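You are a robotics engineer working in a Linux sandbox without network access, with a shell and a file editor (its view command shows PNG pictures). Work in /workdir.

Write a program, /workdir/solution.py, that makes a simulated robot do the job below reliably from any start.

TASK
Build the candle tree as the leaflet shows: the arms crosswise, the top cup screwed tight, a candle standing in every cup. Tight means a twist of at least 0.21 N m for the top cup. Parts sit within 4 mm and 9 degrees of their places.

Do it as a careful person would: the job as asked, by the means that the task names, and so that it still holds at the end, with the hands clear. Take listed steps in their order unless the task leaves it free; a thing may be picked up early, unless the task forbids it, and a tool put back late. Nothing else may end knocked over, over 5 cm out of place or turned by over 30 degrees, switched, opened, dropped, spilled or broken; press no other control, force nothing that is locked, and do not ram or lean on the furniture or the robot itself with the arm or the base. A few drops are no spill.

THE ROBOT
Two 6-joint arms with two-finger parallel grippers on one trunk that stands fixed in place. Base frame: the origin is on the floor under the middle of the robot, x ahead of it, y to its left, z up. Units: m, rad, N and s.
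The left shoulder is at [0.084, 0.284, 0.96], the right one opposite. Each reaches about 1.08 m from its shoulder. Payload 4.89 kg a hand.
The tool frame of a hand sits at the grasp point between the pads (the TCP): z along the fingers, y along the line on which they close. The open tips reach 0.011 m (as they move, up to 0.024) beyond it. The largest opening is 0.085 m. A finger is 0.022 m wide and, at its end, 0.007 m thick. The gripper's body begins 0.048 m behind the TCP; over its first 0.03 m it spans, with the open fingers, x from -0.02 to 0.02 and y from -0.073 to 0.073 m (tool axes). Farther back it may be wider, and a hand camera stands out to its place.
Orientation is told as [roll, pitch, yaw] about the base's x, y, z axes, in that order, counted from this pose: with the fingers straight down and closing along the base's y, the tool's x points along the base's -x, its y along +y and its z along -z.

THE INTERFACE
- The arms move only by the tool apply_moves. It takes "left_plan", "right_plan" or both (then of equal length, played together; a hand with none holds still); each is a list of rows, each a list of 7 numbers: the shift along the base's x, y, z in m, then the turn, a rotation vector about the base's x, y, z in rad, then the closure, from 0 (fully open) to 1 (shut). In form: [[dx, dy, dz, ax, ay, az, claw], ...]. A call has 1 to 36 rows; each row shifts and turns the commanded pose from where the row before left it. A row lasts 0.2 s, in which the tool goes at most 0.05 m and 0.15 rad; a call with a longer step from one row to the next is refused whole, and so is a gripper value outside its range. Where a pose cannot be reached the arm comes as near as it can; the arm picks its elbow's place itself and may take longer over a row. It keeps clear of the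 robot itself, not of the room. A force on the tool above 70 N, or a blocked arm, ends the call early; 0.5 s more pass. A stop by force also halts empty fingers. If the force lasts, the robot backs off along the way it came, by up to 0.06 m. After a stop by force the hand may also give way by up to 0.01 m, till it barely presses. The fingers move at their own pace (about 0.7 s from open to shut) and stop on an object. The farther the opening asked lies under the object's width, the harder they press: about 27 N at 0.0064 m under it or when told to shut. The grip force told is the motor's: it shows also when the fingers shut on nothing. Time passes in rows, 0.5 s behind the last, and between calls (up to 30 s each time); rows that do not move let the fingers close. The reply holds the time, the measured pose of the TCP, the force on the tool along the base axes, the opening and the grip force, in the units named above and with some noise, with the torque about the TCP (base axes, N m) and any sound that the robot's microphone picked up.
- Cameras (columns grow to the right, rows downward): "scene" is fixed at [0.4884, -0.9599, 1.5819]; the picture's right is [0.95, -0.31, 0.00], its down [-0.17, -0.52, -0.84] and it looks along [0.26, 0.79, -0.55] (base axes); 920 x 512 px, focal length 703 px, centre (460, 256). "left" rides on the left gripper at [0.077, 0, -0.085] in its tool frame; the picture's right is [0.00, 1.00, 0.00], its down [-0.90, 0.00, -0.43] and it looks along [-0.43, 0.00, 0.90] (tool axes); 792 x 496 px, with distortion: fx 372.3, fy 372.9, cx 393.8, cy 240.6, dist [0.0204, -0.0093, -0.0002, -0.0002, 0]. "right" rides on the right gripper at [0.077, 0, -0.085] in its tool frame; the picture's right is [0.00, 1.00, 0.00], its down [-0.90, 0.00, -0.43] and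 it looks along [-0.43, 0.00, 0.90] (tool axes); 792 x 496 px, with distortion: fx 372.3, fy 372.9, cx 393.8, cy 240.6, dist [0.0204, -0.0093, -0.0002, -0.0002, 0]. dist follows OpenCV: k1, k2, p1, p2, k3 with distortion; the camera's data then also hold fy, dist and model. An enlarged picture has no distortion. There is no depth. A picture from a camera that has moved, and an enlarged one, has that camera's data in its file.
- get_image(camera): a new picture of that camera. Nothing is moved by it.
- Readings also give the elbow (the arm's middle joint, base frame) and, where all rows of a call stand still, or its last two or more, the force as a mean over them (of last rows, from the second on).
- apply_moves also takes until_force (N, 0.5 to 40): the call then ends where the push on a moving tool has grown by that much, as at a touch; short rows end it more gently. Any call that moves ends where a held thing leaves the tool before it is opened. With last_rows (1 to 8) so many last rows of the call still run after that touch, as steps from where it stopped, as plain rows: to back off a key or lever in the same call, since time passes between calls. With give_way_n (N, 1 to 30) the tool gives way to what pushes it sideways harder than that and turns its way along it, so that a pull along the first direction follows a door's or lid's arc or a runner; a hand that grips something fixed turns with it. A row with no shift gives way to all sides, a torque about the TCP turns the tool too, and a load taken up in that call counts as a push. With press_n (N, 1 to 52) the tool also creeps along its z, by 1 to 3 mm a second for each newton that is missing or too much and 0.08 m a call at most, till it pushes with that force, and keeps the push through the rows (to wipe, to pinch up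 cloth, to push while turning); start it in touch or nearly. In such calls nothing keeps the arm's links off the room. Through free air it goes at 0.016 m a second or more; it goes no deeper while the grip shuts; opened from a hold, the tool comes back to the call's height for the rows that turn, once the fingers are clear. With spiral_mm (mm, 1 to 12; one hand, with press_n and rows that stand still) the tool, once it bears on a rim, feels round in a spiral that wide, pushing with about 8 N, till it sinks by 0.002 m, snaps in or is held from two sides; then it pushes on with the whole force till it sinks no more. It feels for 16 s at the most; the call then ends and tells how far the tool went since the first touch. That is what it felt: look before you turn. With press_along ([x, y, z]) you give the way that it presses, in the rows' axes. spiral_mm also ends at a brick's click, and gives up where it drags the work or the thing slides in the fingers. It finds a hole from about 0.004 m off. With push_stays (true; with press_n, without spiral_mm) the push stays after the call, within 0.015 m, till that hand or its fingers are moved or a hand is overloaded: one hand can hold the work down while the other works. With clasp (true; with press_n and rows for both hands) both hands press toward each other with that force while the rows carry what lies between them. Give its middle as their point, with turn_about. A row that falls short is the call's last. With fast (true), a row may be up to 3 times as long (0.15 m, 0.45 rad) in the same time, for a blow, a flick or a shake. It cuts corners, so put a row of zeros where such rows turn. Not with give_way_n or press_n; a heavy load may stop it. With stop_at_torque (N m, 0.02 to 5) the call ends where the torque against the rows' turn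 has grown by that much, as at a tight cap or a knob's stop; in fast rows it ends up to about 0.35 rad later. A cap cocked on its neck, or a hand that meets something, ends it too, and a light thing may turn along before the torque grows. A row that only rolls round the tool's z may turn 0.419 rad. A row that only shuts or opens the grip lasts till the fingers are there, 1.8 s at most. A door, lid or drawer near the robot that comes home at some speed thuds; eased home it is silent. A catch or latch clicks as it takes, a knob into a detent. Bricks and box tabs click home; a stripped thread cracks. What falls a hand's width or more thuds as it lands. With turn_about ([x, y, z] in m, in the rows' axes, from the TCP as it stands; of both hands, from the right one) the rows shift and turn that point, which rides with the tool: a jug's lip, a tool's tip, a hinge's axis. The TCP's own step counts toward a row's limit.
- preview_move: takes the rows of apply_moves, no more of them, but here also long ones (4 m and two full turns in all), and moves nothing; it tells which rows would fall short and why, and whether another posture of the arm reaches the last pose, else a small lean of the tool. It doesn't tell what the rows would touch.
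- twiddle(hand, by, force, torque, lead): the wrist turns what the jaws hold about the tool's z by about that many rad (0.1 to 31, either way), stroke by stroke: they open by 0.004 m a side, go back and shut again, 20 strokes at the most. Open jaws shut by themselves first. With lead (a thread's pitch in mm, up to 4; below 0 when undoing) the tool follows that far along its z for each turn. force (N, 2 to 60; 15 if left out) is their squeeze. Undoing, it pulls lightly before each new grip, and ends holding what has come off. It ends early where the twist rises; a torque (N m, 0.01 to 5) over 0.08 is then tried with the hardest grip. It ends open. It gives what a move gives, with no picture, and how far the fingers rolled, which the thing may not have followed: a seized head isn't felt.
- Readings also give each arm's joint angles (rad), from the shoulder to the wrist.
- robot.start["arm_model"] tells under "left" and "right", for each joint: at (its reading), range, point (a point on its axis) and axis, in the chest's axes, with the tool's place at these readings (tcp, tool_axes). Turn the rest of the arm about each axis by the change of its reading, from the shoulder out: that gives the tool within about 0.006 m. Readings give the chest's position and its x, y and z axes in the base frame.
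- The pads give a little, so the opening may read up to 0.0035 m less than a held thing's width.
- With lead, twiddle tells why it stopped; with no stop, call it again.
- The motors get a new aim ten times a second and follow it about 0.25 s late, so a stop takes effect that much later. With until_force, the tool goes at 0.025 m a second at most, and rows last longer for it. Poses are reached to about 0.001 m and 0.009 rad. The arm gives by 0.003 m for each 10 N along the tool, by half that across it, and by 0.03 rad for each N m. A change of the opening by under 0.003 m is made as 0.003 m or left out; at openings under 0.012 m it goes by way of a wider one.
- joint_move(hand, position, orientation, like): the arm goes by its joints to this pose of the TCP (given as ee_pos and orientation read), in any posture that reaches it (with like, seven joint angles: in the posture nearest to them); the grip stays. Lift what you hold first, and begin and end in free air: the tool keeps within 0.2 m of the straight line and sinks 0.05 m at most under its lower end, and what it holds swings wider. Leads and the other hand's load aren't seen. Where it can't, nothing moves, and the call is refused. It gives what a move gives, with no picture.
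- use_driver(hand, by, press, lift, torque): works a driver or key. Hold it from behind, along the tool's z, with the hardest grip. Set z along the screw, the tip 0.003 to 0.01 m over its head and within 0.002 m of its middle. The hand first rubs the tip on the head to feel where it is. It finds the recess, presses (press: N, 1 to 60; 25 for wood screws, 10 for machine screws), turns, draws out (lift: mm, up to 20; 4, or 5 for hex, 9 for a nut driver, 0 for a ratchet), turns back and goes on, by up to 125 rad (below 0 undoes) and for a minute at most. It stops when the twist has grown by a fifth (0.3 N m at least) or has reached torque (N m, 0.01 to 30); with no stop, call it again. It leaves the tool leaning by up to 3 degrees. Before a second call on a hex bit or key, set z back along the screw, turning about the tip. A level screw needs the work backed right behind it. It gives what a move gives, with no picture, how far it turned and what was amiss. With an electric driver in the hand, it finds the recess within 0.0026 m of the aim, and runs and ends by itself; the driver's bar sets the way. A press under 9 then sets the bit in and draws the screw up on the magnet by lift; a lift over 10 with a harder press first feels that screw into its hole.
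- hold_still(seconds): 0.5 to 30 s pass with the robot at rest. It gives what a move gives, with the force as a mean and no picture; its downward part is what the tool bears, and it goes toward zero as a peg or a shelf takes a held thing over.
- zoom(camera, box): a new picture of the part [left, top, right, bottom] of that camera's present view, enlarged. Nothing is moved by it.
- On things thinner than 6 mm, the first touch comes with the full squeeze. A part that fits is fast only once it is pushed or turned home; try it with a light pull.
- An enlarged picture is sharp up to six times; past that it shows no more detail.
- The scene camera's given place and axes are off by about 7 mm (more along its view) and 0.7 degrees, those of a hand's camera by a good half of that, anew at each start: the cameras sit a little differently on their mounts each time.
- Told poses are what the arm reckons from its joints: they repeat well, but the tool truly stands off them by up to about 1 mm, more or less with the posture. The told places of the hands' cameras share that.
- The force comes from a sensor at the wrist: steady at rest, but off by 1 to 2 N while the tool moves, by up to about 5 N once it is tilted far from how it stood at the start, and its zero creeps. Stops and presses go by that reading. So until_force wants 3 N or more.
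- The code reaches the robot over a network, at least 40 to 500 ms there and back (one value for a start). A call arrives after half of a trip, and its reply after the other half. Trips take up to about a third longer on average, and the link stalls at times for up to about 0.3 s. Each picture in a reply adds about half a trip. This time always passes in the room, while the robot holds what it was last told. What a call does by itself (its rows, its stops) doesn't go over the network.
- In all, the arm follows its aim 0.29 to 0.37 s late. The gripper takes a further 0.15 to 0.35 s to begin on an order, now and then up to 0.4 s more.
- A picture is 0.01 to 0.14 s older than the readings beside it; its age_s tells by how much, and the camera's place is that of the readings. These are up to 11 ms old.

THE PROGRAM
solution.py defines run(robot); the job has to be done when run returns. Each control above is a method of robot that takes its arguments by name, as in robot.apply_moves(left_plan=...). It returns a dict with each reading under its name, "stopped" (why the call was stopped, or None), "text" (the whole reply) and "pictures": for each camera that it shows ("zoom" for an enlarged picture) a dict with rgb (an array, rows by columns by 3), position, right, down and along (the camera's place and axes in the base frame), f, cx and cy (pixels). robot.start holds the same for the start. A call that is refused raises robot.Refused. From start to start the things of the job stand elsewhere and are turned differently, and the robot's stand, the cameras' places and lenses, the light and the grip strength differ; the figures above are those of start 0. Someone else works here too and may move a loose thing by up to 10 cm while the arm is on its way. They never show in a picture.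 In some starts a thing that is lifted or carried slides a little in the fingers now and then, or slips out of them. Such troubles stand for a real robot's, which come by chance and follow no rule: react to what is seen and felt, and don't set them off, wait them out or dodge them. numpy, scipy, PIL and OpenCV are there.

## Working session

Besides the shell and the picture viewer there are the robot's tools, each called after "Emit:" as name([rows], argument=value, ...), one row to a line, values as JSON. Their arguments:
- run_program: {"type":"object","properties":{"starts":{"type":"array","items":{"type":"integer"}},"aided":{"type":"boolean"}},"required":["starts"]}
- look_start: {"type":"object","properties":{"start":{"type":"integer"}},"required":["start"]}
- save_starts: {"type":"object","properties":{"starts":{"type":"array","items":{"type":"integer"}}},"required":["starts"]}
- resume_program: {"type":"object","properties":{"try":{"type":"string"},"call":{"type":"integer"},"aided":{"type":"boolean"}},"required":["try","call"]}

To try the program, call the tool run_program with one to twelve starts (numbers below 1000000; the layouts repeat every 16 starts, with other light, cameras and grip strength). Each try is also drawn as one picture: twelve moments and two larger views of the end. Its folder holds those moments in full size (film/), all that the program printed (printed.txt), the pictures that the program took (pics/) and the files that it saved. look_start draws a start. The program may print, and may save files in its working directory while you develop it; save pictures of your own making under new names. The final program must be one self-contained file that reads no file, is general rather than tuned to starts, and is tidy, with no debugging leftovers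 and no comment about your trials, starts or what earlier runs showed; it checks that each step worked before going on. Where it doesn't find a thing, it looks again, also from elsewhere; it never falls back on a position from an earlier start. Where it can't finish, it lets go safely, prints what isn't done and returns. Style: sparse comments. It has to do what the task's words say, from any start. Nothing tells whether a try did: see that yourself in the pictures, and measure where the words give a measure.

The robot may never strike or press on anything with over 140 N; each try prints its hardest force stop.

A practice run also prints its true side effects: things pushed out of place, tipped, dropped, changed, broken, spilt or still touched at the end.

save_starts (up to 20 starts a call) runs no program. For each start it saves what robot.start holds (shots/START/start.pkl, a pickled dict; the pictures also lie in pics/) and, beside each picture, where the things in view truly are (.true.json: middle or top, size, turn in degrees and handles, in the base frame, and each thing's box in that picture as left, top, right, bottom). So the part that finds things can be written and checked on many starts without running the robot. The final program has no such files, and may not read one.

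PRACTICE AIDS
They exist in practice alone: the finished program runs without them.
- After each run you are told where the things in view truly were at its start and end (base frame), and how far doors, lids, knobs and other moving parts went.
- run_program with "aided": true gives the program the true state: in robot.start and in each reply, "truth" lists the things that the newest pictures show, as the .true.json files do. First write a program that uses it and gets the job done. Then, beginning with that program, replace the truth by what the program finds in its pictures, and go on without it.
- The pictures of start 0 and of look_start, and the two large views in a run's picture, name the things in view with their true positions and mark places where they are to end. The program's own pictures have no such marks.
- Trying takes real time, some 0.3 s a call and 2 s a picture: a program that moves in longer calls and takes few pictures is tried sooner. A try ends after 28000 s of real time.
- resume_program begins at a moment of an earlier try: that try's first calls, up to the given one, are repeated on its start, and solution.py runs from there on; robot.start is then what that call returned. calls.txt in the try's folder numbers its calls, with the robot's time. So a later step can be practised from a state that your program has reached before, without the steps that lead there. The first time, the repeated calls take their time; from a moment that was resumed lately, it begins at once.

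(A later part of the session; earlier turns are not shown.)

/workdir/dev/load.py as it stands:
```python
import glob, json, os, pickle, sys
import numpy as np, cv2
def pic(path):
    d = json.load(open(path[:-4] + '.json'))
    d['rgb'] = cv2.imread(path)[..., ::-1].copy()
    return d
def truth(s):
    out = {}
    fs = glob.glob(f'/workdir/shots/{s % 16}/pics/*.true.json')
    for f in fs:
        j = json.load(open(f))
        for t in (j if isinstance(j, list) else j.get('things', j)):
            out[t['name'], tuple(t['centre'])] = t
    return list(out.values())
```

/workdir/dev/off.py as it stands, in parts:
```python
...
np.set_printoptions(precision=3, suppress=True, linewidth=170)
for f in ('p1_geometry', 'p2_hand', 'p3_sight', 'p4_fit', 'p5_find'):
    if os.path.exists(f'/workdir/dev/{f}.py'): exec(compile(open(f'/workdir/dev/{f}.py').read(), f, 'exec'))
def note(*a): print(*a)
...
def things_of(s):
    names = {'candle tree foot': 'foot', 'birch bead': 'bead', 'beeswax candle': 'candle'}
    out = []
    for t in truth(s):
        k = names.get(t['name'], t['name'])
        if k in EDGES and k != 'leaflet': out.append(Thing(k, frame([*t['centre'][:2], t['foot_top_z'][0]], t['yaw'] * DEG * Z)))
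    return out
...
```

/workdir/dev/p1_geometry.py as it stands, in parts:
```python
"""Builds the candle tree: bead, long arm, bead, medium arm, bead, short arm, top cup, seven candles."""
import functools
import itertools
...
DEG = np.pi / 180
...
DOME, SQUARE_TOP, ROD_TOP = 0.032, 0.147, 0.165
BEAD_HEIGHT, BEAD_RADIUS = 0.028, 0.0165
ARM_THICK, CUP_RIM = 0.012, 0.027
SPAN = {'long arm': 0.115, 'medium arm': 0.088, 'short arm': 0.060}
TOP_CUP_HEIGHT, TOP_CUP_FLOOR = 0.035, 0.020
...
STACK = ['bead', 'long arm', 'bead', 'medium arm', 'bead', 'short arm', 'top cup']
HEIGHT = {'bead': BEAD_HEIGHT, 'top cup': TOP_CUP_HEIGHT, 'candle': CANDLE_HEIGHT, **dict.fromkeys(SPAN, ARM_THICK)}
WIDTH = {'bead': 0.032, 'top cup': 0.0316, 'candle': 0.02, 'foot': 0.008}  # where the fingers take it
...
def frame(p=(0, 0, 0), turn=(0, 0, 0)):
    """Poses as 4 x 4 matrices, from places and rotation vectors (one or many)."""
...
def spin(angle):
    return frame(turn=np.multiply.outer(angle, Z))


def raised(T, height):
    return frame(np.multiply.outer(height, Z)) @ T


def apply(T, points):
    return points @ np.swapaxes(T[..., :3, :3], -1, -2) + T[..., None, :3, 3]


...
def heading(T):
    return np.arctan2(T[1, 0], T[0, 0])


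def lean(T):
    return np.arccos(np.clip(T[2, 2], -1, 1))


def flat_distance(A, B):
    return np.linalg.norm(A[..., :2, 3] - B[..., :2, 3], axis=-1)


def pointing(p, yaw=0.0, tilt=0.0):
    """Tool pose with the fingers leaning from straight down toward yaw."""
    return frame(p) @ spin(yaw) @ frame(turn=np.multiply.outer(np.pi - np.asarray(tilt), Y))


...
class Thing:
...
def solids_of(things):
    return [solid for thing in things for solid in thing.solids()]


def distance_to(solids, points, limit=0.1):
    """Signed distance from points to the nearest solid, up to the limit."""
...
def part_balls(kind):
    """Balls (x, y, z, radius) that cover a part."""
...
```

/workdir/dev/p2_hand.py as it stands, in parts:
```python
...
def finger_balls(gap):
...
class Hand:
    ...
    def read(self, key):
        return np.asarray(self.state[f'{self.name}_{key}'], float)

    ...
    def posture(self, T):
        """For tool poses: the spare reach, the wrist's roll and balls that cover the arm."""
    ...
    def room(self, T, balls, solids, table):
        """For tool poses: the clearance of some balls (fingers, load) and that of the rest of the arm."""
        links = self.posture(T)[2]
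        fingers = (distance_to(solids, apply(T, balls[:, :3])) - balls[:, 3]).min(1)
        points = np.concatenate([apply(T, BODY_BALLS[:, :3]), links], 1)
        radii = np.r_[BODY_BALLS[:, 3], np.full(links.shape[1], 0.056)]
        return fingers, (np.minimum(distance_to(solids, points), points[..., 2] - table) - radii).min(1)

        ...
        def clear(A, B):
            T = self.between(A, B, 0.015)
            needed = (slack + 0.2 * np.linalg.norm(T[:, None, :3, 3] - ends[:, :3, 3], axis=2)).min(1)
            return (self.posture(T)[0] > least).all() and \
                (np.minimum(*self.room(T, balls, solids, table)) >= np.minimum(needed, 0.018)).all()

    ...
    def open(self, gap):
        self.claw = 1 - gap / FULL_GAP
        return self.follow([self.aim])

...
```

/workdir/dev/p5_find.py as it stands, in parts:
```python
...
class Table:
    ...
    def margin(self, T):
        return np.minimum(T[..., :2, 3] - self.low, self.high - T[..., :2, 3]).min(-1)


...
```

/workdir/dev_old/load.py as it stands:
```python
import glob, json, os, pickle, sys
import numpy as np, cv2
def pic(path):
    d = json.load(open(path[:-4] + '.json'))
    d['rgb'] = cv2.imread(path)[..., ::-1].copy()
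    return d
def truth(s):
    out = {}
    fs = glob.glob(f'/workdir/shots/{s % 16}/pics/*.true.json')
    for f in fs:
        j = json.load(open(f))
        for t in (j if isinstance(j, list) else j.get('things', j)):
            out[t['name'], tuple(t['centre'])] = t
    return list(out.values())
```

View /workdir/start0/pics/000_scene.png

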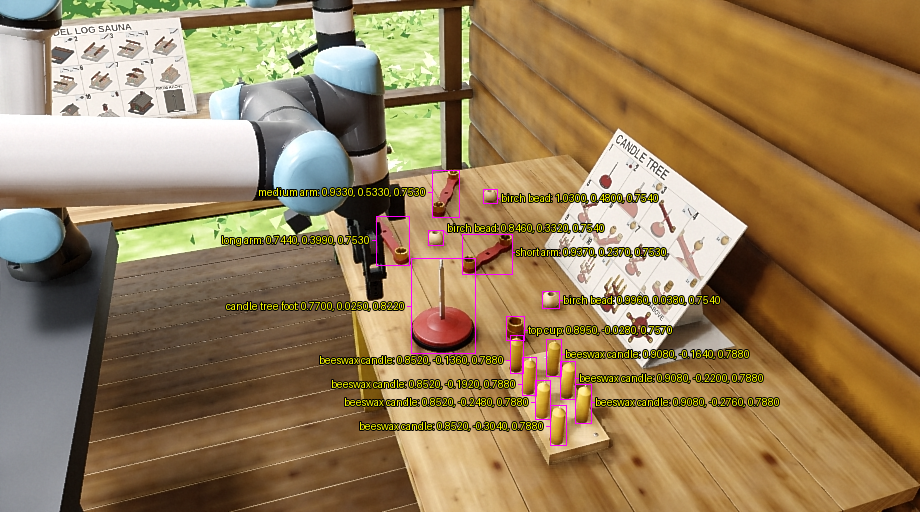

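```bash
cd /workdir; for r in 007_start14 008_start14 009_start14 010_start14; do echo == $r; wc runs/$r/printed.txt; done; grep -n -i "until_force\|twiddle\|twid" runs/008_start14/printed.txt | cut -c1-420 | head -20; echo; cut -c1-500 runs/010_start14/printed.txt | head -40; ls runs/011_start0 runs/011_start0/pics; cat runs/011_start0/pics/*zoom*.json
```

```text
== 007_start14
  24  297 2112 runs/007_start14/printed.txt
== 008_start14
  194  2359 15909 runs/008_start14/printed.txt
== 009_start14
  32  445 2802 runs/009_start14/printed.txt
== 010_start14
  42  630 3909 runs/010_start14/printed.txt
8:    t=27.4 left apply n=30 {'until_force': 4} p=[0.7091 0.1033 0.798 ] e=[0.  0.4 3.4] F=[-0.1  0.   0.3] M=[-0.02 -0.03  0.04] gap=0.0324 ["stopped in row 30 (left hand): the force on the tool changed by as much as was asked; the commanded pose now lies on the row's line, as far along as the tool got"]
17:    t=55.0 left apply n=24 {'until_force': 4} p=[0.7545 0.1226 0.8266] e=[ 0.4 -0.4  5.6] F=[ 0.2  0.4 -1. ] M=[-0.05  0.    0.  ] gap=0.022 ["stopped in row 24 (left hand): the force on the tool changed by as much as was asked; the commanded pose now lies on the row's line, as far along as the tool got"]
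26:    t=80.1 left apply n=21 {'until_force': 4} p=[0.7102 0.1024 0.8392] e=[ 1.1 -0.5  4.6] F=[0.2 0.1 0.9] M=[-0.05  0.    0.  ] gap=0.032 ["stopped in row 21 (left hand): the force on the tool changed by as much as was asked; the commanded pose now lies on the row's line, as far along as the tool got"]
36:    t=107.1 left apply n=16 {'until_force': 4} p=[0.7169 0.1007 0.9018] e=[ 0.9 -0.3 40.8] F=[-0.7 -2.9 -1.6] M=[-0.04 -0.01 -0.01] gap=0.0281 ["stopped in row 10 (left hand): the force on the tool changed by as much as was asked; the commanded pose now lies on the row's line, as far along as the tool got"]
45:    t=130.0 left apply n=14 {'until_force': 4} p=[0.7168 0.101  0.8772] e=[0.8 0.  4.2] F=[0.2 0.4 1.4] M=[-0.06  0.04  0.01] gap=0.0308 ["stopped in row 14 (left hand): the force on the tool changed by as much as was asked; the commanded pose now lies on the row's line, as far along as the tool got"]
54:    t=154.0 left apply n=8 {'until_force': 4} p=[0.7158 0.1004 0.9077] e=[-0.2 -0.6  6.7] F=[-0.3 -0.1 -1.3] M=[-0.02  0.    0.  ] gap=0.0281 ["stopped in row 8 (left hand): the force on the tool changed by as much as was asked; the commanded pose now lies on the row's line, as far along as the tool got"]
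80:    t=179.8 right apply n=4 {'until_force': 4} p=[0.7162 0.1028 0.9335] e=[ 0.2  1.8 10.5] F=[ 1.1 -0.3  0.4] M=[0. 0. 0.] gap=0.0316 ["stopped in row 4 (right hand): the force on the tool changed by as much as was asked; the commanded pose now lies on the row's line, as far along as the tool got"]
82:    t=202.9 right twidd n=0 {'by': 31, 'force': 15, 'torque': 0.3, 'lead': 1.0} p=[0.7161 0.1037 0.9312] e=[-0.1  0.9 -2.3] F=[-0.1 -0.2  0.2] M=[ 0.03 -0.03 -0.01] gap=0.0 ['heard: thud', 'fingers rolled: 2.618', 'strokes: 2', 'stopped: the grip shut on nothing']
111:    t=206.3 right twidd n=0 {'by': 31, 'force': 15, 'torque': 0.3, 'lead': 1.0} p=[0.7161 0.1037 0.9312] e=[-0.1  0.9 -2.3] F=[ 0.1 -0.1  0.4] M=[ 0.02  0.   -0.02] gap=0.0 ['fingers rolled: 0.0', 'strokes: 0', 'stopped: the jaws are shut, and hold nothing']
139:    t=209.8 right twidd n=0 {'by': 31, 'force': 15, 'torque': 0.3, 'lead': 1.0} p=[0.7161 0.1037 0.9312] e=[-0.1  0.9 -2.3] F=[ 0.1 -0.1  0.2] M=[ 0.01 -0.02 -0.01] gap=0.0 ['fingers rolled: 0.0', 'strokes: 0', 'stopped: the jaws are shut, and hold nothing']
167:    t=213.2 right twidd n=0 {'by': 31, 'force': 15, 'torque': 0.3, 'lead': 1.0} p=[0.7161 0.1037 0.9312] e=[-0.1  0.9 -2.3] F=[ 0.  -0.2  0.2] M=[ 0.01 -0.03 -0.01] gap=0.0 ['fingers rolled: 0.0', 'strokes: 0', 'stopped: the jaws are shut, and hold nothing']

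    t=208.1 right apply n=1 {} p=[0.715  0.1012 0.9234] e=[-0.8  1.5  0. ] F=[0.3 0.  0.3] M=[ 0.01  0.03 -0.02] gap=0.0452 
    t=209.2 right apply n=1 {} p=[0.7154 0.1027 0.9263] e=[-0.6  1.7  0.3] F=[0.6 0.  0. ] M=[ 0.    0.08 -0.02] gap=0.0452 
    t=275.4 right twidd n=0 {'by': 31, 'force': 15, 'torque': 0.3, 'lead': 1.0} p=[0.716  0.101  0.9241] e=[ 0.   0.  -1.9] F=[0.1 0.3 0.6] M=[-0.04  0.02 -0.02] gap=0.048 ['fingers rolled: 15.708', 'strokes: 6']
: [[1.0, 0.0, 0.0], [0.0, 1.0, 0.0], [0.0, 0.0, 1.0]]
fingers rolled: 15.708
strokes: 6
   T candle tree foot [0.716, 0.101, 0.822] 30.0 0 [0.74, 0.905]
   T short arm [0.716, 0.101, 0.893] -150.0 0 [0.88, 0.907]
   T top cup [0.716, 0.101, 0.912] -3.0 0 [0.894, 0.929]
    t=342.4 right twidd n=0 {'by': 31, 'force': 15, 'torque': 0.3, 'lead': 1.0} p=[0.7163 0.1009 0.9212] e=[ 0.3 -0.1 -4.8] F=[-0.2 -0.4 -0.1] M=[ 0.03 -0.03 -0.01] gap=0.0476 ['fingers rolled: 15.708', 'strokes: 6']
: [[1.0, 0.0, 0.0], [0.0, 1.0, 0.0], [0.0, 0.0, 1.0]]
fingers rolled: 15.708
strokes: 6
   T candle tree foot [0.716, 0.101, 0.822] 30.0 0 [0.74, 0.905]
   T short arm [0.716, 0.101, 0.893] -150.0 0 [0.88, 0.907]
   T top cup [0.716, 0.101, 0.909] 175.0 0 [0.892, 0.927]
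    t=379.7 right twidd n=0 {'by': 31, 'force': 15, 'torque': 0.3, 'lead': 1.0} p=[0.7163 0.101  0.9209] e=[ 0.3  0.  -5.1] F=[-0.4  0.1  0.1] M=[-0.03 -0.06 -0.02] gap=0.0476 ['fingers rolled: 3.159', 'strokes: 4', 'stopped: the twist at the wrist rose to the torque asked for']
: [[1.0, 0.0, 0.0], [0.0, 1.0, 0.0], [0.0, 0.0, 1.0]]
fingers rolled: 3.159
strokes: 4
stopped: the twist at the wrist rose to the torque asked for
   T candle tree foot [0.715, 0.099, 0.822] 16.0 0 [0.74, 0.905]
   T short arm [0.715, 0.099, 0.893] -165.0 0 [0.88, 0.907]
   T top cup [0.715, 0.099, 0.909] 60.0 0 [0.892, 0.927]
    t=381.8 right apply n=1 {} p=[0.7163 0.101  0.9209] e=[0. 0. 0.] F=[-0.1  0.   0.4] M=[ 0.01 -0.03 -0.03] gap=0.0316 
    t=383.2 right apply n=3 {} p=[0.7164 0.1008 0.9209] e=[ 0.1 -0.2  0. ] F=[ 0.5 -0.5  0.2] M=[0.01 0.04 0.29] gap=0.0316 
    t=384.8 right apply n=3 {} p=[0.7165 0.1008 0.9209] e=[ 0.2 -0.2  0. ] F=[ 0.4 -0.3  0.3] M=[-0.01 -0.01  0.35] gap=0.0316 
    t=386.2 right apply n=3 {} p=[0.7166 0.1007 0.9209] e=[ 0.3 -0.3  0. ] F=[0.7 0.2 0. ] M=[-0.07  0.02  0.37] gap=0.0316 
    t=387.7 right apply n=3 {} p=[0.7167 0.1006 0.9208] e=[ 0.4 -0.4 -0.1] F=[ 0.4 -0.3  0.1] M=[-0.01 -0.01  0.33] gap=0.032 
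    t=389.2 right apply n=3 {} p=[0.7168 0.1006 0.9208] e=[ 0.5 -0.4 -0.1] F=[ 0.4 -0.1  0.3] M=[-0.03  0.01  0.25] gap=0.032 
    t=390.7 right apply n=3 {} p=[0.7171 0.1006 0.9204] e=[ 0.8 -0.4 -0.5] F=[ 3.4 -1.3 -0.1] M=[ 0.07 -0.06  0.15] gap=0.032 
    t=392.2 right apply n=3 {} p=[0.717  0.1004 0.9205] e=[ 0.7 -0.6 -0.4] F=[ 2.5 -2.8  0.6] M=[-0.01 -0.05  0.12] gap=0.0316 
    t=393.7 right apply n=3 {} p=[0.717  0.1002 0.9205] e=[ 0.7 -0.8 -0.4] F=[ 2.2 -1.7  0.5] M=[-0.03  0.    0.15] gap=0.0316 
    t=395.2 right apply n=3 {} p=[0.7165 0.1004 0.9207] e=[ 0.2 -0.6 -0.2] F=[ 0.7 -4.1  0.7] M=[0.06 0.03 0.16] gap=0.0316 
    t=396.8 right apply n=3 {} p=[0.7169 0.1003 0.9207] e=[ 0.6 -0.7 -0.2] F=[ 2.6 -1.6  0.4] M=[ 0.05 -0.04  0.23] gap=0.0316 
    t=398.3 right apply n=3 {} p=[0.7162 0.1008 0.9207] e=[-0.1 -0.2 -0.2] F=[-0.5 -3.1  0.9] M=[ 0.   -0.06  0.33] gap=0.0316 
    t=399.8 right apply n=3 {} p=[0.7164 0.1006 0.9206] e=[ 0.1 -0.4 -0.3] F=[ 0.9 -0.7  0.1] M=[ 0.05 -0.08  0.28] gap=0.0316 
    t=401.2 right apply n=3 {} p=[0.7167 0.1004 0.9206] e=[ 0.4 -0.6 -0.3] F=[ 0.3 -1.3  0.2] M=[-0.14 -0.05  0.29] gap=0.0316 
    t=402.8 right apply n=3 {} p=[0.7166 0.1005 0.9206] e=[ 0.3 -0.5 -0.3] F=[-0.4 -0.8  0.3] M=[-0.03 -0.05  0.36] gap=0.0316 
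   T candle tree foot [0.712, 0.1, 0.822] 13.0 0 [0.74, 0.905]
runs/011_start0:
calls.txt
film
film.png
pics
printed.txt
solution.py
truth.json

runs/011_start0/pics:
000_left.json
000_left.png
000_right.json
000_right.png
000_scene.json
000_scene.png
005_left.json
005_left.png
007_left.json
007_left.png
009_left.json
009_left.png
012_left.json
012_left.png
014_left.json
014_left.png
017_left.json
017_left.png
020_left.json
020_left.png
021_zoom.json
021_zoom.png
025_right.json
025_right.png
027_right.json
027_right.png
029_right.json
029_right.png
032_right.json
032_right.png
035_right.json
035_right.png
038_right.json
038_right.png
039_zoom.json
039_zoom.png
042_scene.json
042_scene.png
{"position": [0.7238, -0.0745, 1.0548], "right": [-0.9128, 0.4086, 0.0032], "down": [0.3697, 0.8226, 0.4322], "along": [0.174, 0.3956, -0.9018], "f": 748.6, "cx": 391.4, "cy": 381.8, "age_s": 0.041}{"position": [0.8319, -0.0621, 1.0535], "right": [-0.7988, -0.6017, -0.0011], "down": [-0.5424, 0.7193, 0.434], "along": [-0.2603, 0.3472, -0.9009], "f": 748.6, "cx": 391.4, "cy": 381.8, "age_s": 0.032}
```

```bash
cd /workdir; cat > dev/p6_plan.py <<'EOF'


def symmetries(kind):
    """Turns of a part that make no difference."""
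    count = 2 if kind in SPAN else 4 if kind == 'foot' else 24
    turns = spin(np.arange(count) * 2 * np.pi / count)
    return np.concatenate([turns, turns @ frame(BEAD_HEIGHT * Z, np.pi * X)]) if kind == 'bead' else turns


def grips(thing, to_table):
    """Ways to hold a thing, the safest first: the tool's pose in the thing's frame, and the width there."""
    kind, lying = thing.kind, abs(thing.T[2, 2]) < 0.5

    def grip(x, height, tilt, yaw=0.0, width=WIDTH.get(kind), above=0.0015):
        aside = 0.004 * np.sin(tilt * DEG)
        stands = [(height, abs(tilt))] + [(width / 2, 90 - abs(tilt))] * lying
        depth = max(0.0235 - (z - above - 0.008 * np.sin(t * DEG)) / np.cos(t * DEG) for z, t in stands)
        return pointing([x, 0, height], yaw, tilt * DEG) @ frame([-aside, 0, -max(depth, 0.008)]), width

    if kind == 'foot':
        return [grip(0, 0.12, tilt) for tilt in (0, 15, 30)]
    if kind in SPAN:
        neck = min(0.044, SPAN[kind] - 0.028)
        ways = [grip(0, 0.008, tilt, width=0.028) for tilt in (0, 15, 30)]
        ways += [grip(x, 0.008, tilt, width=0.022) for tilt in (0, 15, 30) for x in (neck, -neck)]
        return ways + [grip(SPAN[kind], 0.016, tilt, yaw * np.pi / 6, 0.028) for tilt in (0, 30) for yaw in range(12)] * to_table
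    height = 0.062 if kind == 'candle' else HEIGHT[kind] / 2
    if lying:
        return [grip(0, height, tilt) for tilt in (45, -45, 55, -55, 65, -65)]
    if kind == 'top cup':
        return [grip(0, 0.016, tilt, above=0.004) for tilt in ((0, 15, 30) if to_table else (0,))]
    return [grip(0, height, tilt) for tilt in (0, 12, 24, 30, 36, 42)]


def rate(hand, poses, rise, gap, solids, table):
    """Scores of tool poses that are come to from straight above; below zero where they won't do."""
    score = np.full(len(poses), -1.0)
    ways = raised(poses[:, None], np.linspace(0, rise, int(rise / 0.025) + 2))
    spare, roll = (a.reshape(ways.shape[:2]) for a in hand.posture(ways.reshape(-1, 4, 4))[:2])
    usable = (spare.min(1) > 0) & (np.abs(poses[:, 2, 1]) < 0.2) & (poses[:, 2, 2] < -0.3)
    if usable.any():
        fingers, body = (a.reshape(usable.sum(), -1).min(1) for a in
                         hand.room(ways[usable].reshape(-1, 4, 4), finger_balls(gap), solids, table))
        worth = (np.minimum(body, 0.015) + 3 * np.minimum(fingers, 0.006) + np.minimum(spare[usable].min(1), 0.03) / 3
                 + 0.003 * (np.pi - np.abs(roll[usable, 0])))
        score[usable] = np.where((fingers > 0.001) & (body > 0.003), worth, -1)
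    return score


@dataclasses.dataclass
class Transfer:
    score: float
    hand: Hand
    thing: Thing
    grip: np.ndarray  # the thing's pose in the tool's frame
    width: float
    source: np.ndarray  # the thing's pose, turned as it is to be gripped
    opening: float


def best_pose(hand, poses, grip, width, rise, solids, table):
    """Of the poses that a thing may have, the one best for this grip: score, pose and opening of the fingers."""
    best = -1, None, None
    for extra, cost in ((0.02, 0), (0.013, 0.004), (0.008, 0.01)):
        scores = rate(hand, poses @ np.linalg.inv(grip), rise, width + extra, solids, table)
        if scores.max() > 0 and scores.max() - cost > best[0]:
            best = scores.max() - cost, poses[scores.argmax()], width + extra
        if best[0] > GOOD - cost:
            break
    return best


def plan(hands, thing, goals, rise, things, table, to_table=False):
    """The best way for one hand to take a thing and set it down at one of the goals, or None."""
    solids = solids_of(other for other in things if other is not thing)
    best = None
    for rank, (G, width) in enumerate(grips(thing, to_table)):
        grip = np.linalg.inv(G)
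        for hand in hands:
            least = best.score if best else 0
            score, source, opening = best_pose(hand, thing.T @ symmetries(thing.kind), grip, width, HOVER, solids, table)
            if score - 0.001 * rank > least:
                score = min(score, best_pose(hand, goals, grip, width, rise, solids, table)[0])
            if score - 0.001 * rank > least:
                best = Transfer(score - 0.001 * rank, hand, thing, grip, width, source, opening)
        if best and best.score > GOOD - 0.001 * rank:
            break
    return best


def seats(quarter):
    """The leaflet's steps: what goes where on the foot, and from how far above."""
    steps, cups, height = [], [], DOME
    for kind in STACK:
        seat = spin((quarter + (kind == 'medium arm')) * np.pi / 2) @ frame(height * Z)
        steps.append((kind, seat, ROD_TOP + 0.008 - height))
        cups += [seat @ frame([x * SPAN[kind], 0, ARM_THICK]) for x in (1, -1) if kind in SPAN]
        height += HEIGHT[kind]
    return steps + [('candle', cup, 0.023) for cup in cups + [seat @ frame(TOP_CUP_FLOOR * Z)]]


def upright(goal, kind):
    turns = symmetries(kind)
    return goal @ turns[turns[:, 2, 2] > 0]


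def choose(hands, kind, goal, rise, things, table):
    """The best transfer of a loose thing of this kind to the goal, or None."""
    best = None
    for thing in sorted((t for t in things if t.kind == kind and t.seat is None), key=lambda t: flat_distance(t.T, goal)):
        option = plan(hands, thing, upright(goal, kind), rise, things, table)
        if option and (best is None or option.score > best.score):
            best = option
        if best and best.score > GOOD - 0.006:
            break
    return best


def rehearse(hands, site, quarter, things, table, least):
    """The score of the hardest step if the tree is built at this site; stops once it falls under the least."""
    things = [Thing(t.kind, site if t.kind == 'foot' else t.T) for t in things]
    worst = 1
    for kind, seat, rise in seats(quarter):
        loose = [t for t in things if t.kind == kind and t.seat is None]
        transfer = choose(hands, kind, site @ seat, rise, things, table)
        note('   rehearse', kind, transfer and (transfer.hand.name, round(transfer.score, 4), round(lean(transfer.grip) / DEG), transfer.opening))  #dev
        worst = min(worst, transfer.score if transfer else -1)
        if worst <= least:
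            break
        thing = transfer.thing if transfer else loose[0]
        thing.T, thing.seat = site @ seat, seat
    return worst
EOF
sed -i 's/^import functools/import dataclasses\nimport functools/' dev/p1_geometry.py
sed -i "s/^TIGHT = 0.28.*/&\nHOVER = 0.05  # height from which a hand comes down on a thing\nGOOD = 0.046  # score of a pose with ample room/" dev/p1_geometry.py
sed -i "s/'p5_find'):/'p5_find', 'p6_plan'):/" dev/off.py
cat >> dev/off.py <<'EOF'
class Still:
    def __init__(s, start): s.start = start
def world(s):
    start = pickle.load(open(f'/workdir/shots/{s % 16}/start.pkl', 'rb'))
    hands = [Hand(Still(start), n) for n in ('left', 'right')]
    things = things_of(s)
    for t in truth(s):
        T = frame([*t['centre'][:2], t['foot_top_z'][0]], t['yaw'] * DEG * Z)
        if t['name'] == 'leaflet': things.append(Thing('leaflet', T @ frame([0, -0.0965, 0])))
        if 'rack' in t['name']: things.append(Thing('rack', T))
    return hands, things
EOF
python - <<'EOF'
exec(open('/workdir/dev/off.py').read())
print([(t['name'], t['size'], t['yaw']) for t in truth(0) if 'rack' in t['name'] or 'leaf' in t['name']])
for s in range(16):
    hands, things = world(s)
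    foot = [t for t in things if t.kind == 'foot'][0]
    print(s, len(things), 'foot', foot.T[:2, 3], round(heading(foot.T) / DEG), 'reach', [round(float(np.linalg.norm(foot.T[:2, 3] - h.shoulder[:2])), 3) for h in hands], [(t.kind[:3], *t.T[:2, 3].round(2).tolist()) for t in things if t.kind not in ('candle', 'foot', 'leaflet')])
EOF
```

```text
[]
0 15 foot [0.77  0.025] 0 reach [0.813, 0.838] [('bea', 1.0, 0.04), ('lon', 0.74, 0.4), ('bea', 1.03, 0.48), ('med', 0.93, 0.53), ('bea', 0.85, 0.33), ('sho', 0.94, 0.24), ('top', 0.9, -0.03)]
1 15 foot [0.854 0.148] 157 reach [0.839, 0.976] [('bea', 0.91, 0.34), ('lon', 0.69, 0.48), ('bea', 0.71, 0.16), ('med', 0.82, 0.46), ('bea', 0.66, 0.26), ('sho', 0.95, 0.53), ('top', 0.7, -0.08)]
2 15 foot [0.897 0.088] -61 reach [0.9, 0.979] [('bea', 0.79, 0.42), ('lon', 0.65, 0.39), ('bea', 0.74, 0.29), ('med', 0.72, 0.14), ('bea', 0.96, 0.21), ('sho', 0.96, 0.55), ('top', 0.94, -0.1)]
3 15 foot [0.792 0.063] 72 reach [0.814, 0.877] [('bea', 1.0, 0.55), ('lon', 0.9, 0.22), ('bea', 1.05, 0.31), ('med', 0.67, 0.35), ('bea', 0.98, 0.32), ('sho', 0.81, 0.33), ('top', 0.66, -0.14)]
4 15 foot [0.784 0.156] 13 reach [0.771, 0.925] [('bea', 0.9, 0.19), ('lon', 0.65, 0.24), ('bea', 0.93, 0.12), ('med', 0.8, 0.39), ('bea', 1.0, 0.49), ('sho', 0.94, 0.36), ('top', 0.67, -0.18)]
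5 15 foot [0.685 0.149] 59 reach [0.681, 0.845] [('bea', 0.93, 0.51), ('lon', 0.73, 0.48), ('bea', 0.96, 0.23), ('med', 0.82, 0.39), ('bea', 0.87, 0.25), ('sho', 0.9, 0.14), ('top', 0.9, 0.07)]
6 15 foot [0.843 0.033] -169 reach [0.874, 0.905] [('bea', 0.99, 0.3), ('lon', 0.68, 0.36), ('bea', 0.95, 0.19), ('med', 0.85, 0.24), ('bea', 0.68, 0.16), ('sho', 0.86, 0.47), ('top', 0.96, -0.27)]
7 15 foot [0.888 0.131] -98 reach [0.877, 0.995] [('bea', 0.99, 0.23), ('lon', 0.68, 0.41), ('bea', 0.91, 0.46), ('med', 0.8, 0.49), ('bea', 0.99, 0.02), ('sho', 0.9, 0.33), ('top', 0.79, 0.01)]
8 15 foot [ 0.866 -0.029] -26 reach [0.922, 0.896] [('bea', 0.96, 0.18), ('lon', 0.67, 0.23), ('bea', 0.94, 0.38), ('med', 0.71, 0.5), ('bea', 0.87, 0.18), ('sho', 0.85, 0.38), ('top', 0.65, -0.02)]
9 15 foot [0.736 0.09 ] 96 reach [0.752, 0.847] [('bea', 0.82, 0.57), ('lon', 0.68, 0.44), ('bea', 1.01, 0.48), ('med', 0.73, 0.43), ('bea', 0.78, 0.22), ('sho', 0.86, 0.39), ('top', 0.84, -0.32)]
10 15 foot [ 0.892 -0.02 ] -126 reach [0.941, 0.923] [('bea', 0.83, 0.15), ('lon', 0.65, 0.03), ('bea', 0.92, 0.31), ('med', 0.69, 0.32), ('bea', 0.76, -0.12), ('sho', 0.89, 0.21), ('top', 0.85, -0.17)]
11 15 foot [ 0.798 -0.007] 58 reach [0.853, 0.846] [('bea', 0.93, 0.41), ('lon', 0.67, 0.25), ('bea', 0.62, 0.16), ('med', 0.77, 0.42), ('bea', 0.66, 0.04), ('sho', 0.91, 0.27), ('top', 0.69, -0.4)]
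12 15 foot [0.896 0.02 ] -22 reach [0.927, 0.945] [('bea', 0.94, 0.18), ('lon', 0.88, 0.51), ('bea', 0.72, 0.21), ('med', 0.71, 0.38), ('bea', 0.78, 0.06), ('sho', 0.89, 0.3), ('top', 0.95, -0.24)]
13 15 foot [ 0.647 -0.141] -135 reach [0.812, 0.65] [('bea', 0.85, 0.09), ('lon', 0.71, 0.14), ('bea', 0.71, 0.39), ('med', 0.94, 0.21), ('bea', 0.74, 0.33), ('sho', 0.88, 0.41), ('top', 0.71, -0.33)]
14 15 foot [0.716 0.101] 30 reach [0.729, 0.838] [('bea', 0.89, 0.19), ('lon', 0.62, 0.34), ('bea', 0.72, 0.36), ('med', 0.72, 0.51), ('bea', 0.86, 0.47), ('sho', 0.87, 0.07), ('top', 0.77, -0.03)]
15 15 foot [0.813 0.12 ] 112 reach [0.81, 0.926] [('bea', 0.92, 0.33), ('lon', 0.74, 0.42), ('bea', 0.8, 0.31), ('med', 0.9, 0.23), ('bea', 0.97, 0.12), ('sho', 0.93, 0.52), ('top', 0.73, -0.34)]
```

```bash
cd /workdir; python - <<'EOF'
exec(open('/workdir/dev/off.py').read())
print({t['name'] for s in range(16) for t in truth(s)})
print([t for t in truth(0) if t['name'] not in ('birch bead','beeswax candle')][-2:])
j = json.load(open('runs/011_start0/truth.json')); print({t['name'] for t in j})
print(open('shots/0/pics/000_scene.true.json').read()[2500:])
EOF
ls /tmp/*.py /tmp/*.pkl; cat /tmp/f5.py 2>/dev/null | head -60
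```

```text
{'top cup', 'beeswax candle', 'candle tree foot', 'long arm', 'medium arm', 'birch bead', 'short arm'}
[{'name': 'short arm', 'centre': [0.937, 0.237, 0.753], 'size': [0.148, 0.028, 0.027], 'yaw': 30.0, 'tilt': 0, 'foot_top_z': [0.74, 0.767], 'box': [235, 296, 319, 389]}, {'name': 'top cup', 'centre': [0.895, -0.028, 0.757], 'size': [0.032, 0.032, 0.035], 'yaw': -79.0, 'tilt': 0, 'foot_top_z': [0.74, 0.775], 'box': [41, 304, 87, 340]}]
{'top cup', 'beeswax candle', 'candle tree foot', 'long arm', 'leaflet', 'medium arm', 'birch bead', 'short arm'}
[0.032, 0.032, 0.035], "yaw": -79.0, "tilt": 0, "foot_top_z": [0.74, 0.775], "box": [506, 316, 524, 340]}]}
/tmp/cal.pkl
/tmp/cal.py
/tmp/ev.py
/tmp/ev2.py
/tmp/t.py
/tmp/t1.py
/tmp/t2.py
/tmp/t3.py
/tmp/t4.py
/tmp/t5.py
/tmp/t6.py
/tmp/t7.py
/tmp/t8.py
/tmp/t9.py
```

```bash
cd /workdir; python - <<'EOF'
import re
s = open('dev/off.py').read()
a = s.index("    for t in truth(s):\n        T = frame([*t['centre']")
s = s[:a] + '''    f = f'/workdir/runs/011_start{s % 16}/truth.json'
    for t in [t for t in (json.load(open(f)) if os.path.exists(f) else []) if t['name'] == 'leaflet'][:1]:
        things.append(Thing('leaflet', frame([*t['centre'][:2], t['foot_top_z'][0]], t['yaw'] * DEG * Z) @ frame([0, -0.0965, 0])))
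    middle, (a, b), angle = cv2.minAreaRect(np.float32([t.T[:2, 3] for t in things if t.kind == 'candle']))
    things.append(Thing('rack', frame([*middle, 0.74], (angle + 90 * (a < b)) * DEG * Z)))
    return hands, things
'''
open('dev/off.py', 'w').write(s)
EOF
cat > /tmp/p1.py <<'EOF'
exec(open('/workdir/dev/off.py').read())
rows = []
def note(*a): rows.append(a[2])
for s in range(16):
    hands, things = world(s)
    foot = [t for t in things if t.kind == 'foot'][0]
    for q in (0, 1):
        rows.clear(); t0 = time.time()
        w = rehearse(hands, foot.T, q, things, 0.74, -2)
        print(s, q, round(w, 3), f'{time.time() - t0:.0f}s', ' '.join('--' if r is None else f'{r[0][0]}{r[1] * 1000:.0f}/{180 - r[2]}' for r in rows))
EOF
python /tmp/p1.py
```

```text
Traceback (most recent call last):
  File "/tmp/p1.py", line 9, in <module>
    w = rehearse(hands, foot.T, q, things, 0.74, -2)
  File "p6_plan", line 125, in rehearse
  File "p6_plan", line 111, in choose
  File "p6_plan", line 77, in plan
  File "p6_plan", line 32, in grips
  File "p6_plan", line 16, in grip
TypeError: can't multiply sequence by non-int of type 'numpy.bool'
```

```bash
cd /workdir; sed -i 's/kind, lying = thing.kind, abs(thing.T\[2, 2\]) < 0.5/kind, lying = thing.kind, bool(abs(thing.T[2, 2]) < 0.5)/' dev/p6_plan.py; python /tmp/p1.py
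```

```text
0 0 -1 0s l47/42 l45/30 l44/30 l46/30 l49/24 l48/0 -- r47/12 r51/0 r49/12 r51/0 r50/12 r52/0 r52/0
0 1 -1 0s l47/42 l45/0 l47/36 l46/15 l50/24 l48/0 -- r50/12 r50/0 r49/0 r50/12 r50/12 r52/0 r52/0
1 0 0.041 1s l47/42 l46/30 l44/30 l45/30 l51/0 l48/0 l52/0 l51/12 l41/12 l51/12 l48/30 l50/24 r46/36 r49/30
1 1 0.044 1s l47/42 l46/0 l47/36 l46/15 l52/0 l48/0 l52/0 r49/0 l48/24 l47/12 r46/12 l50/24 r44/42 r49/30
2 0 -1 1s l47/42 l44/30 l44/30 r49/30 l51/12 l48/15 -- r46/30 l51/12 l48/30 l51/12 l50/24 r48/30 l48/30
2 1 -1 1s l47/42 l45/30 l44/30 l46/30 l51/12 l48/15 -- l36/24 r52/0 l51/12 r46/24 l50/24 r46/12 l48/30
3 0 0.044 0s l46/42 l44/0 l46/36 l47/15 l47/12 l48/0 l52/0 l49/12 r51/0 r51/0 r45/12 r49/24 r52/0 r51/12
3 1 0.041 1s l46/42 l47/30 l44/30 r48/30 l47/12 l52/0 l52/0 r51/0 r41/12 r51/0 r49/24 r51/0 r48/12 r51/12
4 0 0.045 1s l46/42 r46/30 r45/36 l46/30 l49/12 l51/0 l52/0 l51/12 r51/0 r49/24 r50/12 l49/30 r51/12 r50/24
4 1 0.044 1s l46/42 l46/0 l46/36 l46/15 l49/12 l49/0 l52/0 l50/12 r46/0 r51/0 r44/30 r49/24 r51/12 r50/24
5 0 0.044 1s l47/42 l46/0 l46/36 l46/15 l52/0 l49/0 l44/0 l50/12 r52/0 r50/12 r48/0 r50/12 r52/0 r50/0
5 1 0.044 1s l47/42 l46/0 l44/30 l46/30 l51/0 l51/0 l44/0 r50/0 r46/0 r50/12 r47/12 r51/0 r47/0 r50/0
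6 0 -1 1s l44/42 r47/30 l44/30 l46/30 l50/12 l47/0 -- r51/0 l38/24 r50/12 r50/24 r51/0 r49/24 r49/12
6 1 -1 1s l44/42 l44/30 l43/30 l45/15 l51/12 l48/15 -- r48/0 r45/30 l45/24 r51/0 r50/12 r50/24 r49/12
7 0 0.042 1s l46/42 l42/0 r44/36 l47/15 l47/0 l46/15 l47/0 r50/12 l46/30 l50/24 r46/12 r49/24 r42/42 r48/36
7 1 0.03 1s l46/42 l47/30 l44/30 l45/30 l49/12 l47/0 l47/0 l30/24 r50/12 l50/24 r49/24 l48/30 r50/24 r48/36
8 0 -1 2s r47/42 l45/30 l44/30 -- l46/12 l47/15 -- r38/24 r50/12 l50/24 r51/0 r49/24 r48/0 r51/12
8 1 -1 1s r47/42 r44/30 l46/36 l47/15 l50/12 -- -- l45/24 r47/0 r47/12 r49/24 r49/24 r51/0 r51/12
9 0 0.042 1s l47/42 l42/0 l47/36 l46/15 l52/0 l49/0 r52/0 l47/0 r50/0 r52/0 r49/12 l51/12 r52/0 r50/0
9 1 0.042 1s l47/42 l42/0 l44/30 l46/30 l51/0 l50/0 r52/0 l52/0 l49/12 r52/0 r50/12 r51/0 r51/12 r50/0
10 0 -1 1s r47/42 r45/30 r44/30 l47/30 l50/24 r36/30 -- r51/0 l45/36 r50/24 r50/12 r50/12 r44/24 r50/24
10 1 -1 1s r47/42 l45/30 l44/30 -- l49/24 l48/15 -- r39/42 r50/0 r45/30 r51/0 r50/24 r51/12 r50/24
11 0 0.044 1s l47/42 r45/30 r44/30 l47/15 l52/0 l48/0 r52/0 l46/24 r51/0 r51/0 r50/12 r50/12 r52/0 r50/0
11 1 0.044 1s l47/42 l45/30 l44/30 l46/30 l51/0 l48/0 r52/0 r51/0 r50/12 r51/0 r49/12 r51/0 r51/12 r50/0
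12 0 -1 1s r47/42 l47/30 l44/30 -- r50/24 l47/15 -- -- r50/0 l50/24 r50/12 r48/30 r50/12 r50/24
12 1 -1 1s r47/42 -- l46/36 l47/15 l48/12 -- -- l48/24 r51/0 r49/12 r44/30 l49/30 r51/12 r50/24
13 0 0.044 1s l47/42 l45/0 r44/30 l47/15 l52/0 l48/0 r52/0 r51/0 r51/0 r51/0 r51/0 r51/0 r52/0 r52/0
13 1 0.044 1s l47/42 l45/30 l44/30 l46/30 l51/0 l52/0 r52/0 r51/0 r50/0 r51/0 r51/0 r51/0 r52/0 r52/0
14 0 -1 1s l47/42 r47/30 l44/30 l46/30 l52/0 l50/0 -- l51/12 r51/0 r51/0 r51/0 r50/12 r52/0 r52/0
14 1 -1 1s l47/42 l45/30 l44/30 l46/30 l52/0 l45/0 -- r50/0 r50/0 r51/0 r48/12 r51/0 r52/0 r52/0
15 0 -1 1s l46/42 l46/0 l44/30 l44/0 l52/0 l48/0 -- l49/12 r49/12 r51/0 r45/36 r49/24 r48/12 r50/24
15 1 -1 1s l46/42 l45/30 l44/30 l47/30 l52/0 l48/0 -- r52/0 l41/24 r50/12 r49/24 r49/12 r47/30 r50/24
```

```bash
cd /workdir; cat > dev/p6_plan.py <<'EOF'


def symmetries(kind):
    """Turns of a part that make no difference."""
    count = 2 if kind in SPAN else 4 if kind == 'foot' else 24
    turns = spin(np.arange(count) * 2 * np.pi / count)
    return np.concatenate([turns, turns @ frame(BEAD_HEIGHT * Z, np.pi * X)]) if kind == 'bead' else turns


def alike(T, kind):
    turns = symmetries(kind)
    return T @ turns[turns[:, 2, 2] > 0]


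def grips(thing, to_table):
    """Ways to hold a thing: a cost, the thing's pose in the tool's frame, and its width between the pads."""
    kind, lying = thing.kind, bool(abs(thing.T[2, 2]) < 0.5)

    def grip(x, height, tilt, yaw=0.0, width=WIDTH.get(kind), above=0.0015, cost=0.0):
        stands = [(height, abs(tilt))] + [(width / 2, 90 - abs(tilt))] * lying
        depth = max(0.0235 - (z - above - 0.008 * np.sin(t * DEG)) / np.cos(t * DEG) for z, t in stands)
        tool = pointing([x, 0, height], yaw, tilt * DEG) @ frame([-0.004 * np.sin(tilt * DEG), 0, -max(depth, 0.008)])
        return cost + 0.0002 * abs(tilt), np.linalg.inv(tool), width

    height = 0.062 if kind == 'candle' else 0.014
    if kind == 'foot':
        return [grip(0, 0.12, tilt) for tilt in (0, 15, 30)]
    if kind in SPAN:
        neck = min(0.044, SPAN[kind] - 0.028)
        ways = [grip(0, 0.008, tilt, width=0.028) for tilt in (0, 12, 22, 30, -12, -22)]
        ways += [grip(x, 0.008, tilt, width=0.022, cost=0.007) for tilt in (0, 15, 30) for x in (neck, -neck)]
        return ways + [grip(SPAN[kind], 0.016, tilt, yaw * np.pi / 6, 0.028, cost=0.012)
                       for tilt in (0, 30) for yaw in range(12) if to_table]
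    if lying:
        return [grip(0, height, tilt) for tilt in (45, -45, 55, -55, 65, -65)]
    if kind == 'top cup':
        return [grip(0, 0.016, tilt, above=0.004) for tilt in ((0, 12, 24, 36) if to_table else (0,))]
    return [grip(0, height, tilt) for tilt in (0, 12, 24, 30, 36, 42)]


def rate(hand, poses, rise, gap, solids, table):
    """Scores of tool poses that are come to from straight above; below zero where they won't do."""
    score = np.full(len(poses), -1.0)
    ways = raised(poses[:, None], np.linspace(0, rise, int(rise / 0.025) + 2))
    spare, roll = (a.reshape(ways.shape[:2]) for a in hand.posture(ways.reshape(-1, 4, 4))[:2])
    usable = (spare.min(1) > 0) & (np.abs(poses[:, 2, 1]) < 0.3) & (poses[:, 2, 2] < -0.3)
    if usable.any():
        fingers, body = (a.reshape(usable.sum(), -1).min(1) for a in
                         hand.room(ways[usable].reshape(-1, 4, 4), finger_balls(gap), solids, table.height))
        worth = (0.01 + np.minimum(body, 0.012) + 3 * np.minimum(fingers, 0.005) + np.minimum(spare[usable].min(1), 0.02) / 2
                 + 0.001 * (np.pi - np.abs(roll[usable, 0])))
        score[usable] = np.where((fingers > 0.001) & (body > 0.003), worth, -1)
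    return score


def best_pose(hand, poses, grip, width, rise, solids, table):
    """Of the poses that a thing may have, the one best for this grip: score, pose and opening of the fingers."""
    best = -1, None, None
    for extra, cost in ((0.02, 0), (0.013, 0.004), (0.008, 0.01)):
        if best[0] < AMPLE - cost:
            scores = rate(hand, poses @ np.linalg.inv(grip), rise, width + extra, solids, table) - cost
            if scores.max() > max(best[0], 0):
                best = scores.max(), poses[scores.argmax()], width + extra
    return best


@dataclasses.dataclass
class Transfer:
    score: float
    hand: Hand
    thing: Thing
    grip: np.ndarray
    width: float
    source: np.ndarray  # the thing's pose, turned as it is to be gripped
    opening: float
    spot: np.ndarray = None  # where it goes, if that is a place on the table


def plan(hands, thing, goals, rise, things, table, to_table=False):
    """The best way for one hand to take a thing and set it down in one of the goal poses, or None."""
    solids = solids_of(other for other in things if other is not thing)
    best = Transfer(0, *[None] * 6)
    for (cost, grip, width), hand in itertools.product(sorted(grips(thing, to_table), key=lambda way: way[0]), hands):
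        if best.score < AMPLE - cost:
            score, source, opening = best_pose(hand, thing.T @ symmetries(thing.kind), grip, width, HOVER, solids, table)
            if score - cost > best.score:
                score = min(score, best_pose(hand, goals, grip, width, rise, solids, table)[0]) - cost
                if score > best.score:
                    best = Transfer(score, hand, thing, grip, width, source, opening)
    return best if best.hand else None


def free_spots(hands, thing, things, table):
    """Upright poses for a thing on the table, with room around it and in easy reach, the best first."""
    xs, ys = (np.arange(low, high, 0.03) for low, high in zip(table.low, table.high))
    turns = np.arange(6 if thing.kind in SPAN else 1) * np.pi / 6
    spots = np.array([frame([x, y, table.height]) @ spin(turn) for x in xs for y in ys for turn in turns])
    balls = part_balls(thing.kind)
    points = apply(spots, balls[:, :3])
    solids = solids_of(other for other in things if other is not thing)
    room = np.minimum(*(distance_to(solids, points + height * Z, 0.12) - balls[:, 3] for height in (0, 0.08))).min(1)
    reach = np.max([np.linalg.norm(spots[:, :2, 3] - hand.shoulder[:2], axis=1) for hand in hands], 0)
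    merit = room - 0.1 * flat_distance(spots, thing.T) - np.maximum(reach - 0.86, 0)
    merit[(room < 0.02) | (table.margin(frame(points)).min(1) < 0.05)] = -np.inf
    while merit.max() > -np.inf:
        spot = spots[merit.argmax()]
        yield spot
        merit[(flat_distance(spots, spot) < 0.05) & (spots[:, 0, 0] == spot[0, 0])] = -np.inf


def relay(hands, thing, goals, rise, things, table):
    """A transfer to a spot on the table from which the thing can be brought to its goal, or None."""
    others = [other for other in things if other is not thing]
    for spot in itertools.islice(free_spots(hands, thing, things, table), 12):
        onward = plan(hands, Thing(thing.kind, spot), goals, rise, others, table)
        transfer = onward and plan(hands, thing, alike(spot, thing.kind), HOVER, things, table, to_table=True)
        if transfer:
            return dataclasses.replace(transfer, score=min(transfer.score, onward.score), spot=spot)
    return None


def choose(hands, kind, goal, rise, things, table):
    """The best transfer that brings a loose thing of this kind to the goal or nearer to it, or None."""
    loose = sorted((t for t in things if t.kind == kind and t.seat is None), key=lambda t: flat_distance(t.T, goal))
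    best = None
    for way, enough in ((plan, 0.025), (relay, 0)):
        for thing in loose:
            option = way(hands, thing, alike(goal, kind), rise, things, table)
            if option and (best is None or option.score > best.score + 0.001):
                best = option
            if best and best.score > AMPLE - 0.004:
                break
        if best and best.score > enough:
            break
    return best


def seats(quarter):
    """The leaflet's steps: what goes where on the foot, and from how far above."""
    steps, cups, height = [], [], DOME
    for kind in STACK:
        seat = spin((quarter + (kind == 'medium arm')) * np.pi / 2) @ frame(height * Z)
        steps.append((kind, seat, ROD_TOP + 0.008 - height))
        cups += [seat @ frame([x * SPAN[kind], 0, ARM_THICK]) for x in (1, -1) if kind in SPAN]
        height += HEIGHT[kind]
    return steps + [('candle', cup, 0.023) for cup in cups + [seat @ frame(TOP_CUP_FLOOR * Z)]]


def rehearse(hands, site, quarter, things, table, least):
    """The score of the hardest step if the tree is built at this site; gives up once it falls to the least."""
    things = [Thing(t.kind, site if t.kind == 'foot' else t.T) for t in things]
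    worst = 1
    for kind, seat, rise in seats(quarter):
        transfer = choose(hands, kind, site @ seat, rise, things, table)
        trace(kind, transfer)  #dev
        if transfer is None or transfer.score <= least:
            return -1
        thing = transfer.thing
        others = solids_of(t for t in things if t.seat is None and t.kind != 'foot' and t is not thing)
        thing.T, thing.seat = site @ seat, seat
        balls = part_balls(kind)
        if (distance_to(others, apply(thing.T, balls[:, :3])) - balls[:, 3]).min() < 0.012:
            return -1
        worst = min(worst, transfer.score)
    return worst


def choose_site(hands, foot, things, table):
    """Where the foot should stand, as near as may be to where it is, and along which of its axes the long arm goes."""
    shifts = np.array([[x, y, 0] for x in np.arange(-8, 9) for y in np.arange(-8, 9)]) * 0.025
    sites = frame(shifts) @ foot.T
    balls = part_balls('foot')
    room = (distance_to(solids_of(t for t in things if t is not foot), apply(sites, balls[:, :3])) - balls[:, 3]).min(1)
    reach = np.sort([np.linalg.norm(sites[:, :2, 3] - hand.shoulder[:2], axis=1) for hand in hands], 0)
    cost = np.where(shifts.any(1), 0.008 + 0.03 * np.linalg.norm(shifts, axis=1), 0)
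    usable = (reach[0] < 0.875) & (~shifts.any(1) | (room > 0.03) & (table.margin(sites) > 0.09))
    best = 0, foot.T, 0
    for i in [i for i in np.argsort(cost) if usable[i]][:40]:
        if best[0] > AMPLE - 0.009 - cost[i]:
            break
        if cost[i] and not plan(hands, foot, sites[i][None], HOVER, things, table):
            continue
        for quarter in (0, 1):
            score = rehearse(hands, sites[i], quarter, things, table, best[0] + cost[i]) - cost[i]
            if score > best[0]:
                best = score, sites[i], quarter
    return best[1:]
EOF
sed -i "s/^GOOD = .*/AMPLE = 0.049  # score of a pose with all the room and reach that is wanted/" dev/p1_geometry.py
cat >> dev/off.py <<'EOF'
TRACE = []
def trace(kind, r): TRACE.append('--' if r is None else f"{r.hand.name[0]}{r.score * 1000:.0f}/{180 - lean(r.grip) / DEG:.0f}{'n' * bool(r.width == 0.022)}{'R' * (r.spot is not None)}")
def table_of(s):
    t = Table(0.74); t.low = np.array([min(x.T[0, 3] for x in things_of(s)) - 0.06, -0.5]); t.low[0] = min(t.low[0], 0.64); t.high[1] = 0.65; return t
EOF
cat > /tmp/p1.py <<'EOF'
exec(open('/workdir/dev/off.py').read())
for s in range(16):
    hands, things = world(s); table = table_of(s)
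    foot = [t for t in things if t.kind == 'foot'][0]
    t0 = time.time()
    site, q = choose_site(hands, foot, things, table); dt = time.time() - t0
    TRACE.clear(); w = rehearse(hands, site, q, things, table, 0)
    print(s, q, (site - foot.T)[:2, 3], round(w, 3), f'{dt:.0f}s', *TRACE)
EOF
python /tmp/p1.py
```

```text
0 0 [0. 0.] 0.041 1s l41/42 l42/30 l43/36 l45/12 l45/24 l50/0 r46/12R r47/12 r50/0 r47/12 r50/0 r47/12 r50/0 r50/0
1 1 [0. 0.] 0.042 4s l42/42 l42/30 l43/36 l46/12 l50/0 l49/0 l50/0 r50/0 l47/12 l45/24 r44/12 l45/24 l44/30 r44/30
2 0 [-0.025  0.025] 0.042 2s l42/42 l42/30 l43/36 l46/12 l50/0 l47/12 r45/12R r45/24 l48/12 l47/12 r47/12 l45/24 r44/30 l44/30
3 0 [0. 0.] 0.042 1s l42/42 l42/30 l43/36 l46/12 l46/12 l49/0 l50/0 l47/12 r50/0 r50/0 r45/24 r45/24 r50/0 r48/12
4 0 [0. 0.] 0.041 2s l41/42 r43/30 r43/36 l45/12 l47/12 l50/0 l50/0 l48/12 r50/0 l45/24 r47/12 l44/30 r48/12 r45/24
5 0 [0. 0.] 0.042 2s l42/42 l42/30 l43/36 l46/12 l50/0 l49/0 l42/0 l47/12 r50/0 r47/12 r48/0 r47/12 r50/0 r50/0
6 1 [0. 0.] 0.042 4s l42/42 l43/30 l42/30 l46/12 l48/12 l48/0 r47/12R r49/0 r43/30 l44/30 r50/0 r47/12 r45/24 r48/12
7 0 [0.    0.025] 0.041 3s l42/42 l42/30 l43/36 l46/12 r41/36 l49/0 l50/0 l47/12 l45/24 l44/30 r45/24 r45/24 l42/42 r43/36
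8 0 [-0.05   0.025] 0.042 2s l42/42 r43/30 l43/36 l45/12 l49/0 l49/0 l50/0 r47/12 r49/0 l45/24 r50/0 r47/12 r50/0 r48/12
9 0 [0. 0.] 0.038 2s l42/42 l38/0n l43/36 l46/12 l50/0 l49/0 r50/0 l48/0 r49/0 r50/0 r47/12 l48/12 r50/0 r50/0
10 0 [-0.05  0.05] 0.041 3s l41/42 r43/30 l43/36 l46/12 l49/0 l48/0 r49/0R r50/0 l42/36 r45/24 r50/0 r50/0 r45/24 r48/12
11 0 [0. 0.] 0.042 3s l42/42 r43/30 l43/36 l46/12 l50/0 l49/0 r50/0 l44/24 r50/0 r50/0 r47/12 r47/12 r50/0 r50/0
12 0 [0. 0.] -1 0s l42/42 l44/30 l43/36 l44/0R l47/12 l46/12 --
13 0 [0. 0.] 0.042 2s l42/42 l42/30 r42/30 l46/12 l50/0 l49/0 r50/0 r50/0 r50/0 r50/0 r50/0 r50/0 r50/0 r50/0
14 0 [0. 0.] 0.042 2s l42/42 r43/30 l42/30 l46/12 l50/0 l49/0 r45/12R l48/12 r50/0 r50/0 r50/0 r47/12 r50/0 r50/0
15 0 [0. 0.] 0.041 2s l41/42 l43/30 l43/36 l46/0 l50/0 l49/0 r50/0R l47/12 r47/12 r50/0 r42/36 r45/24 r48/12 r45/24
```

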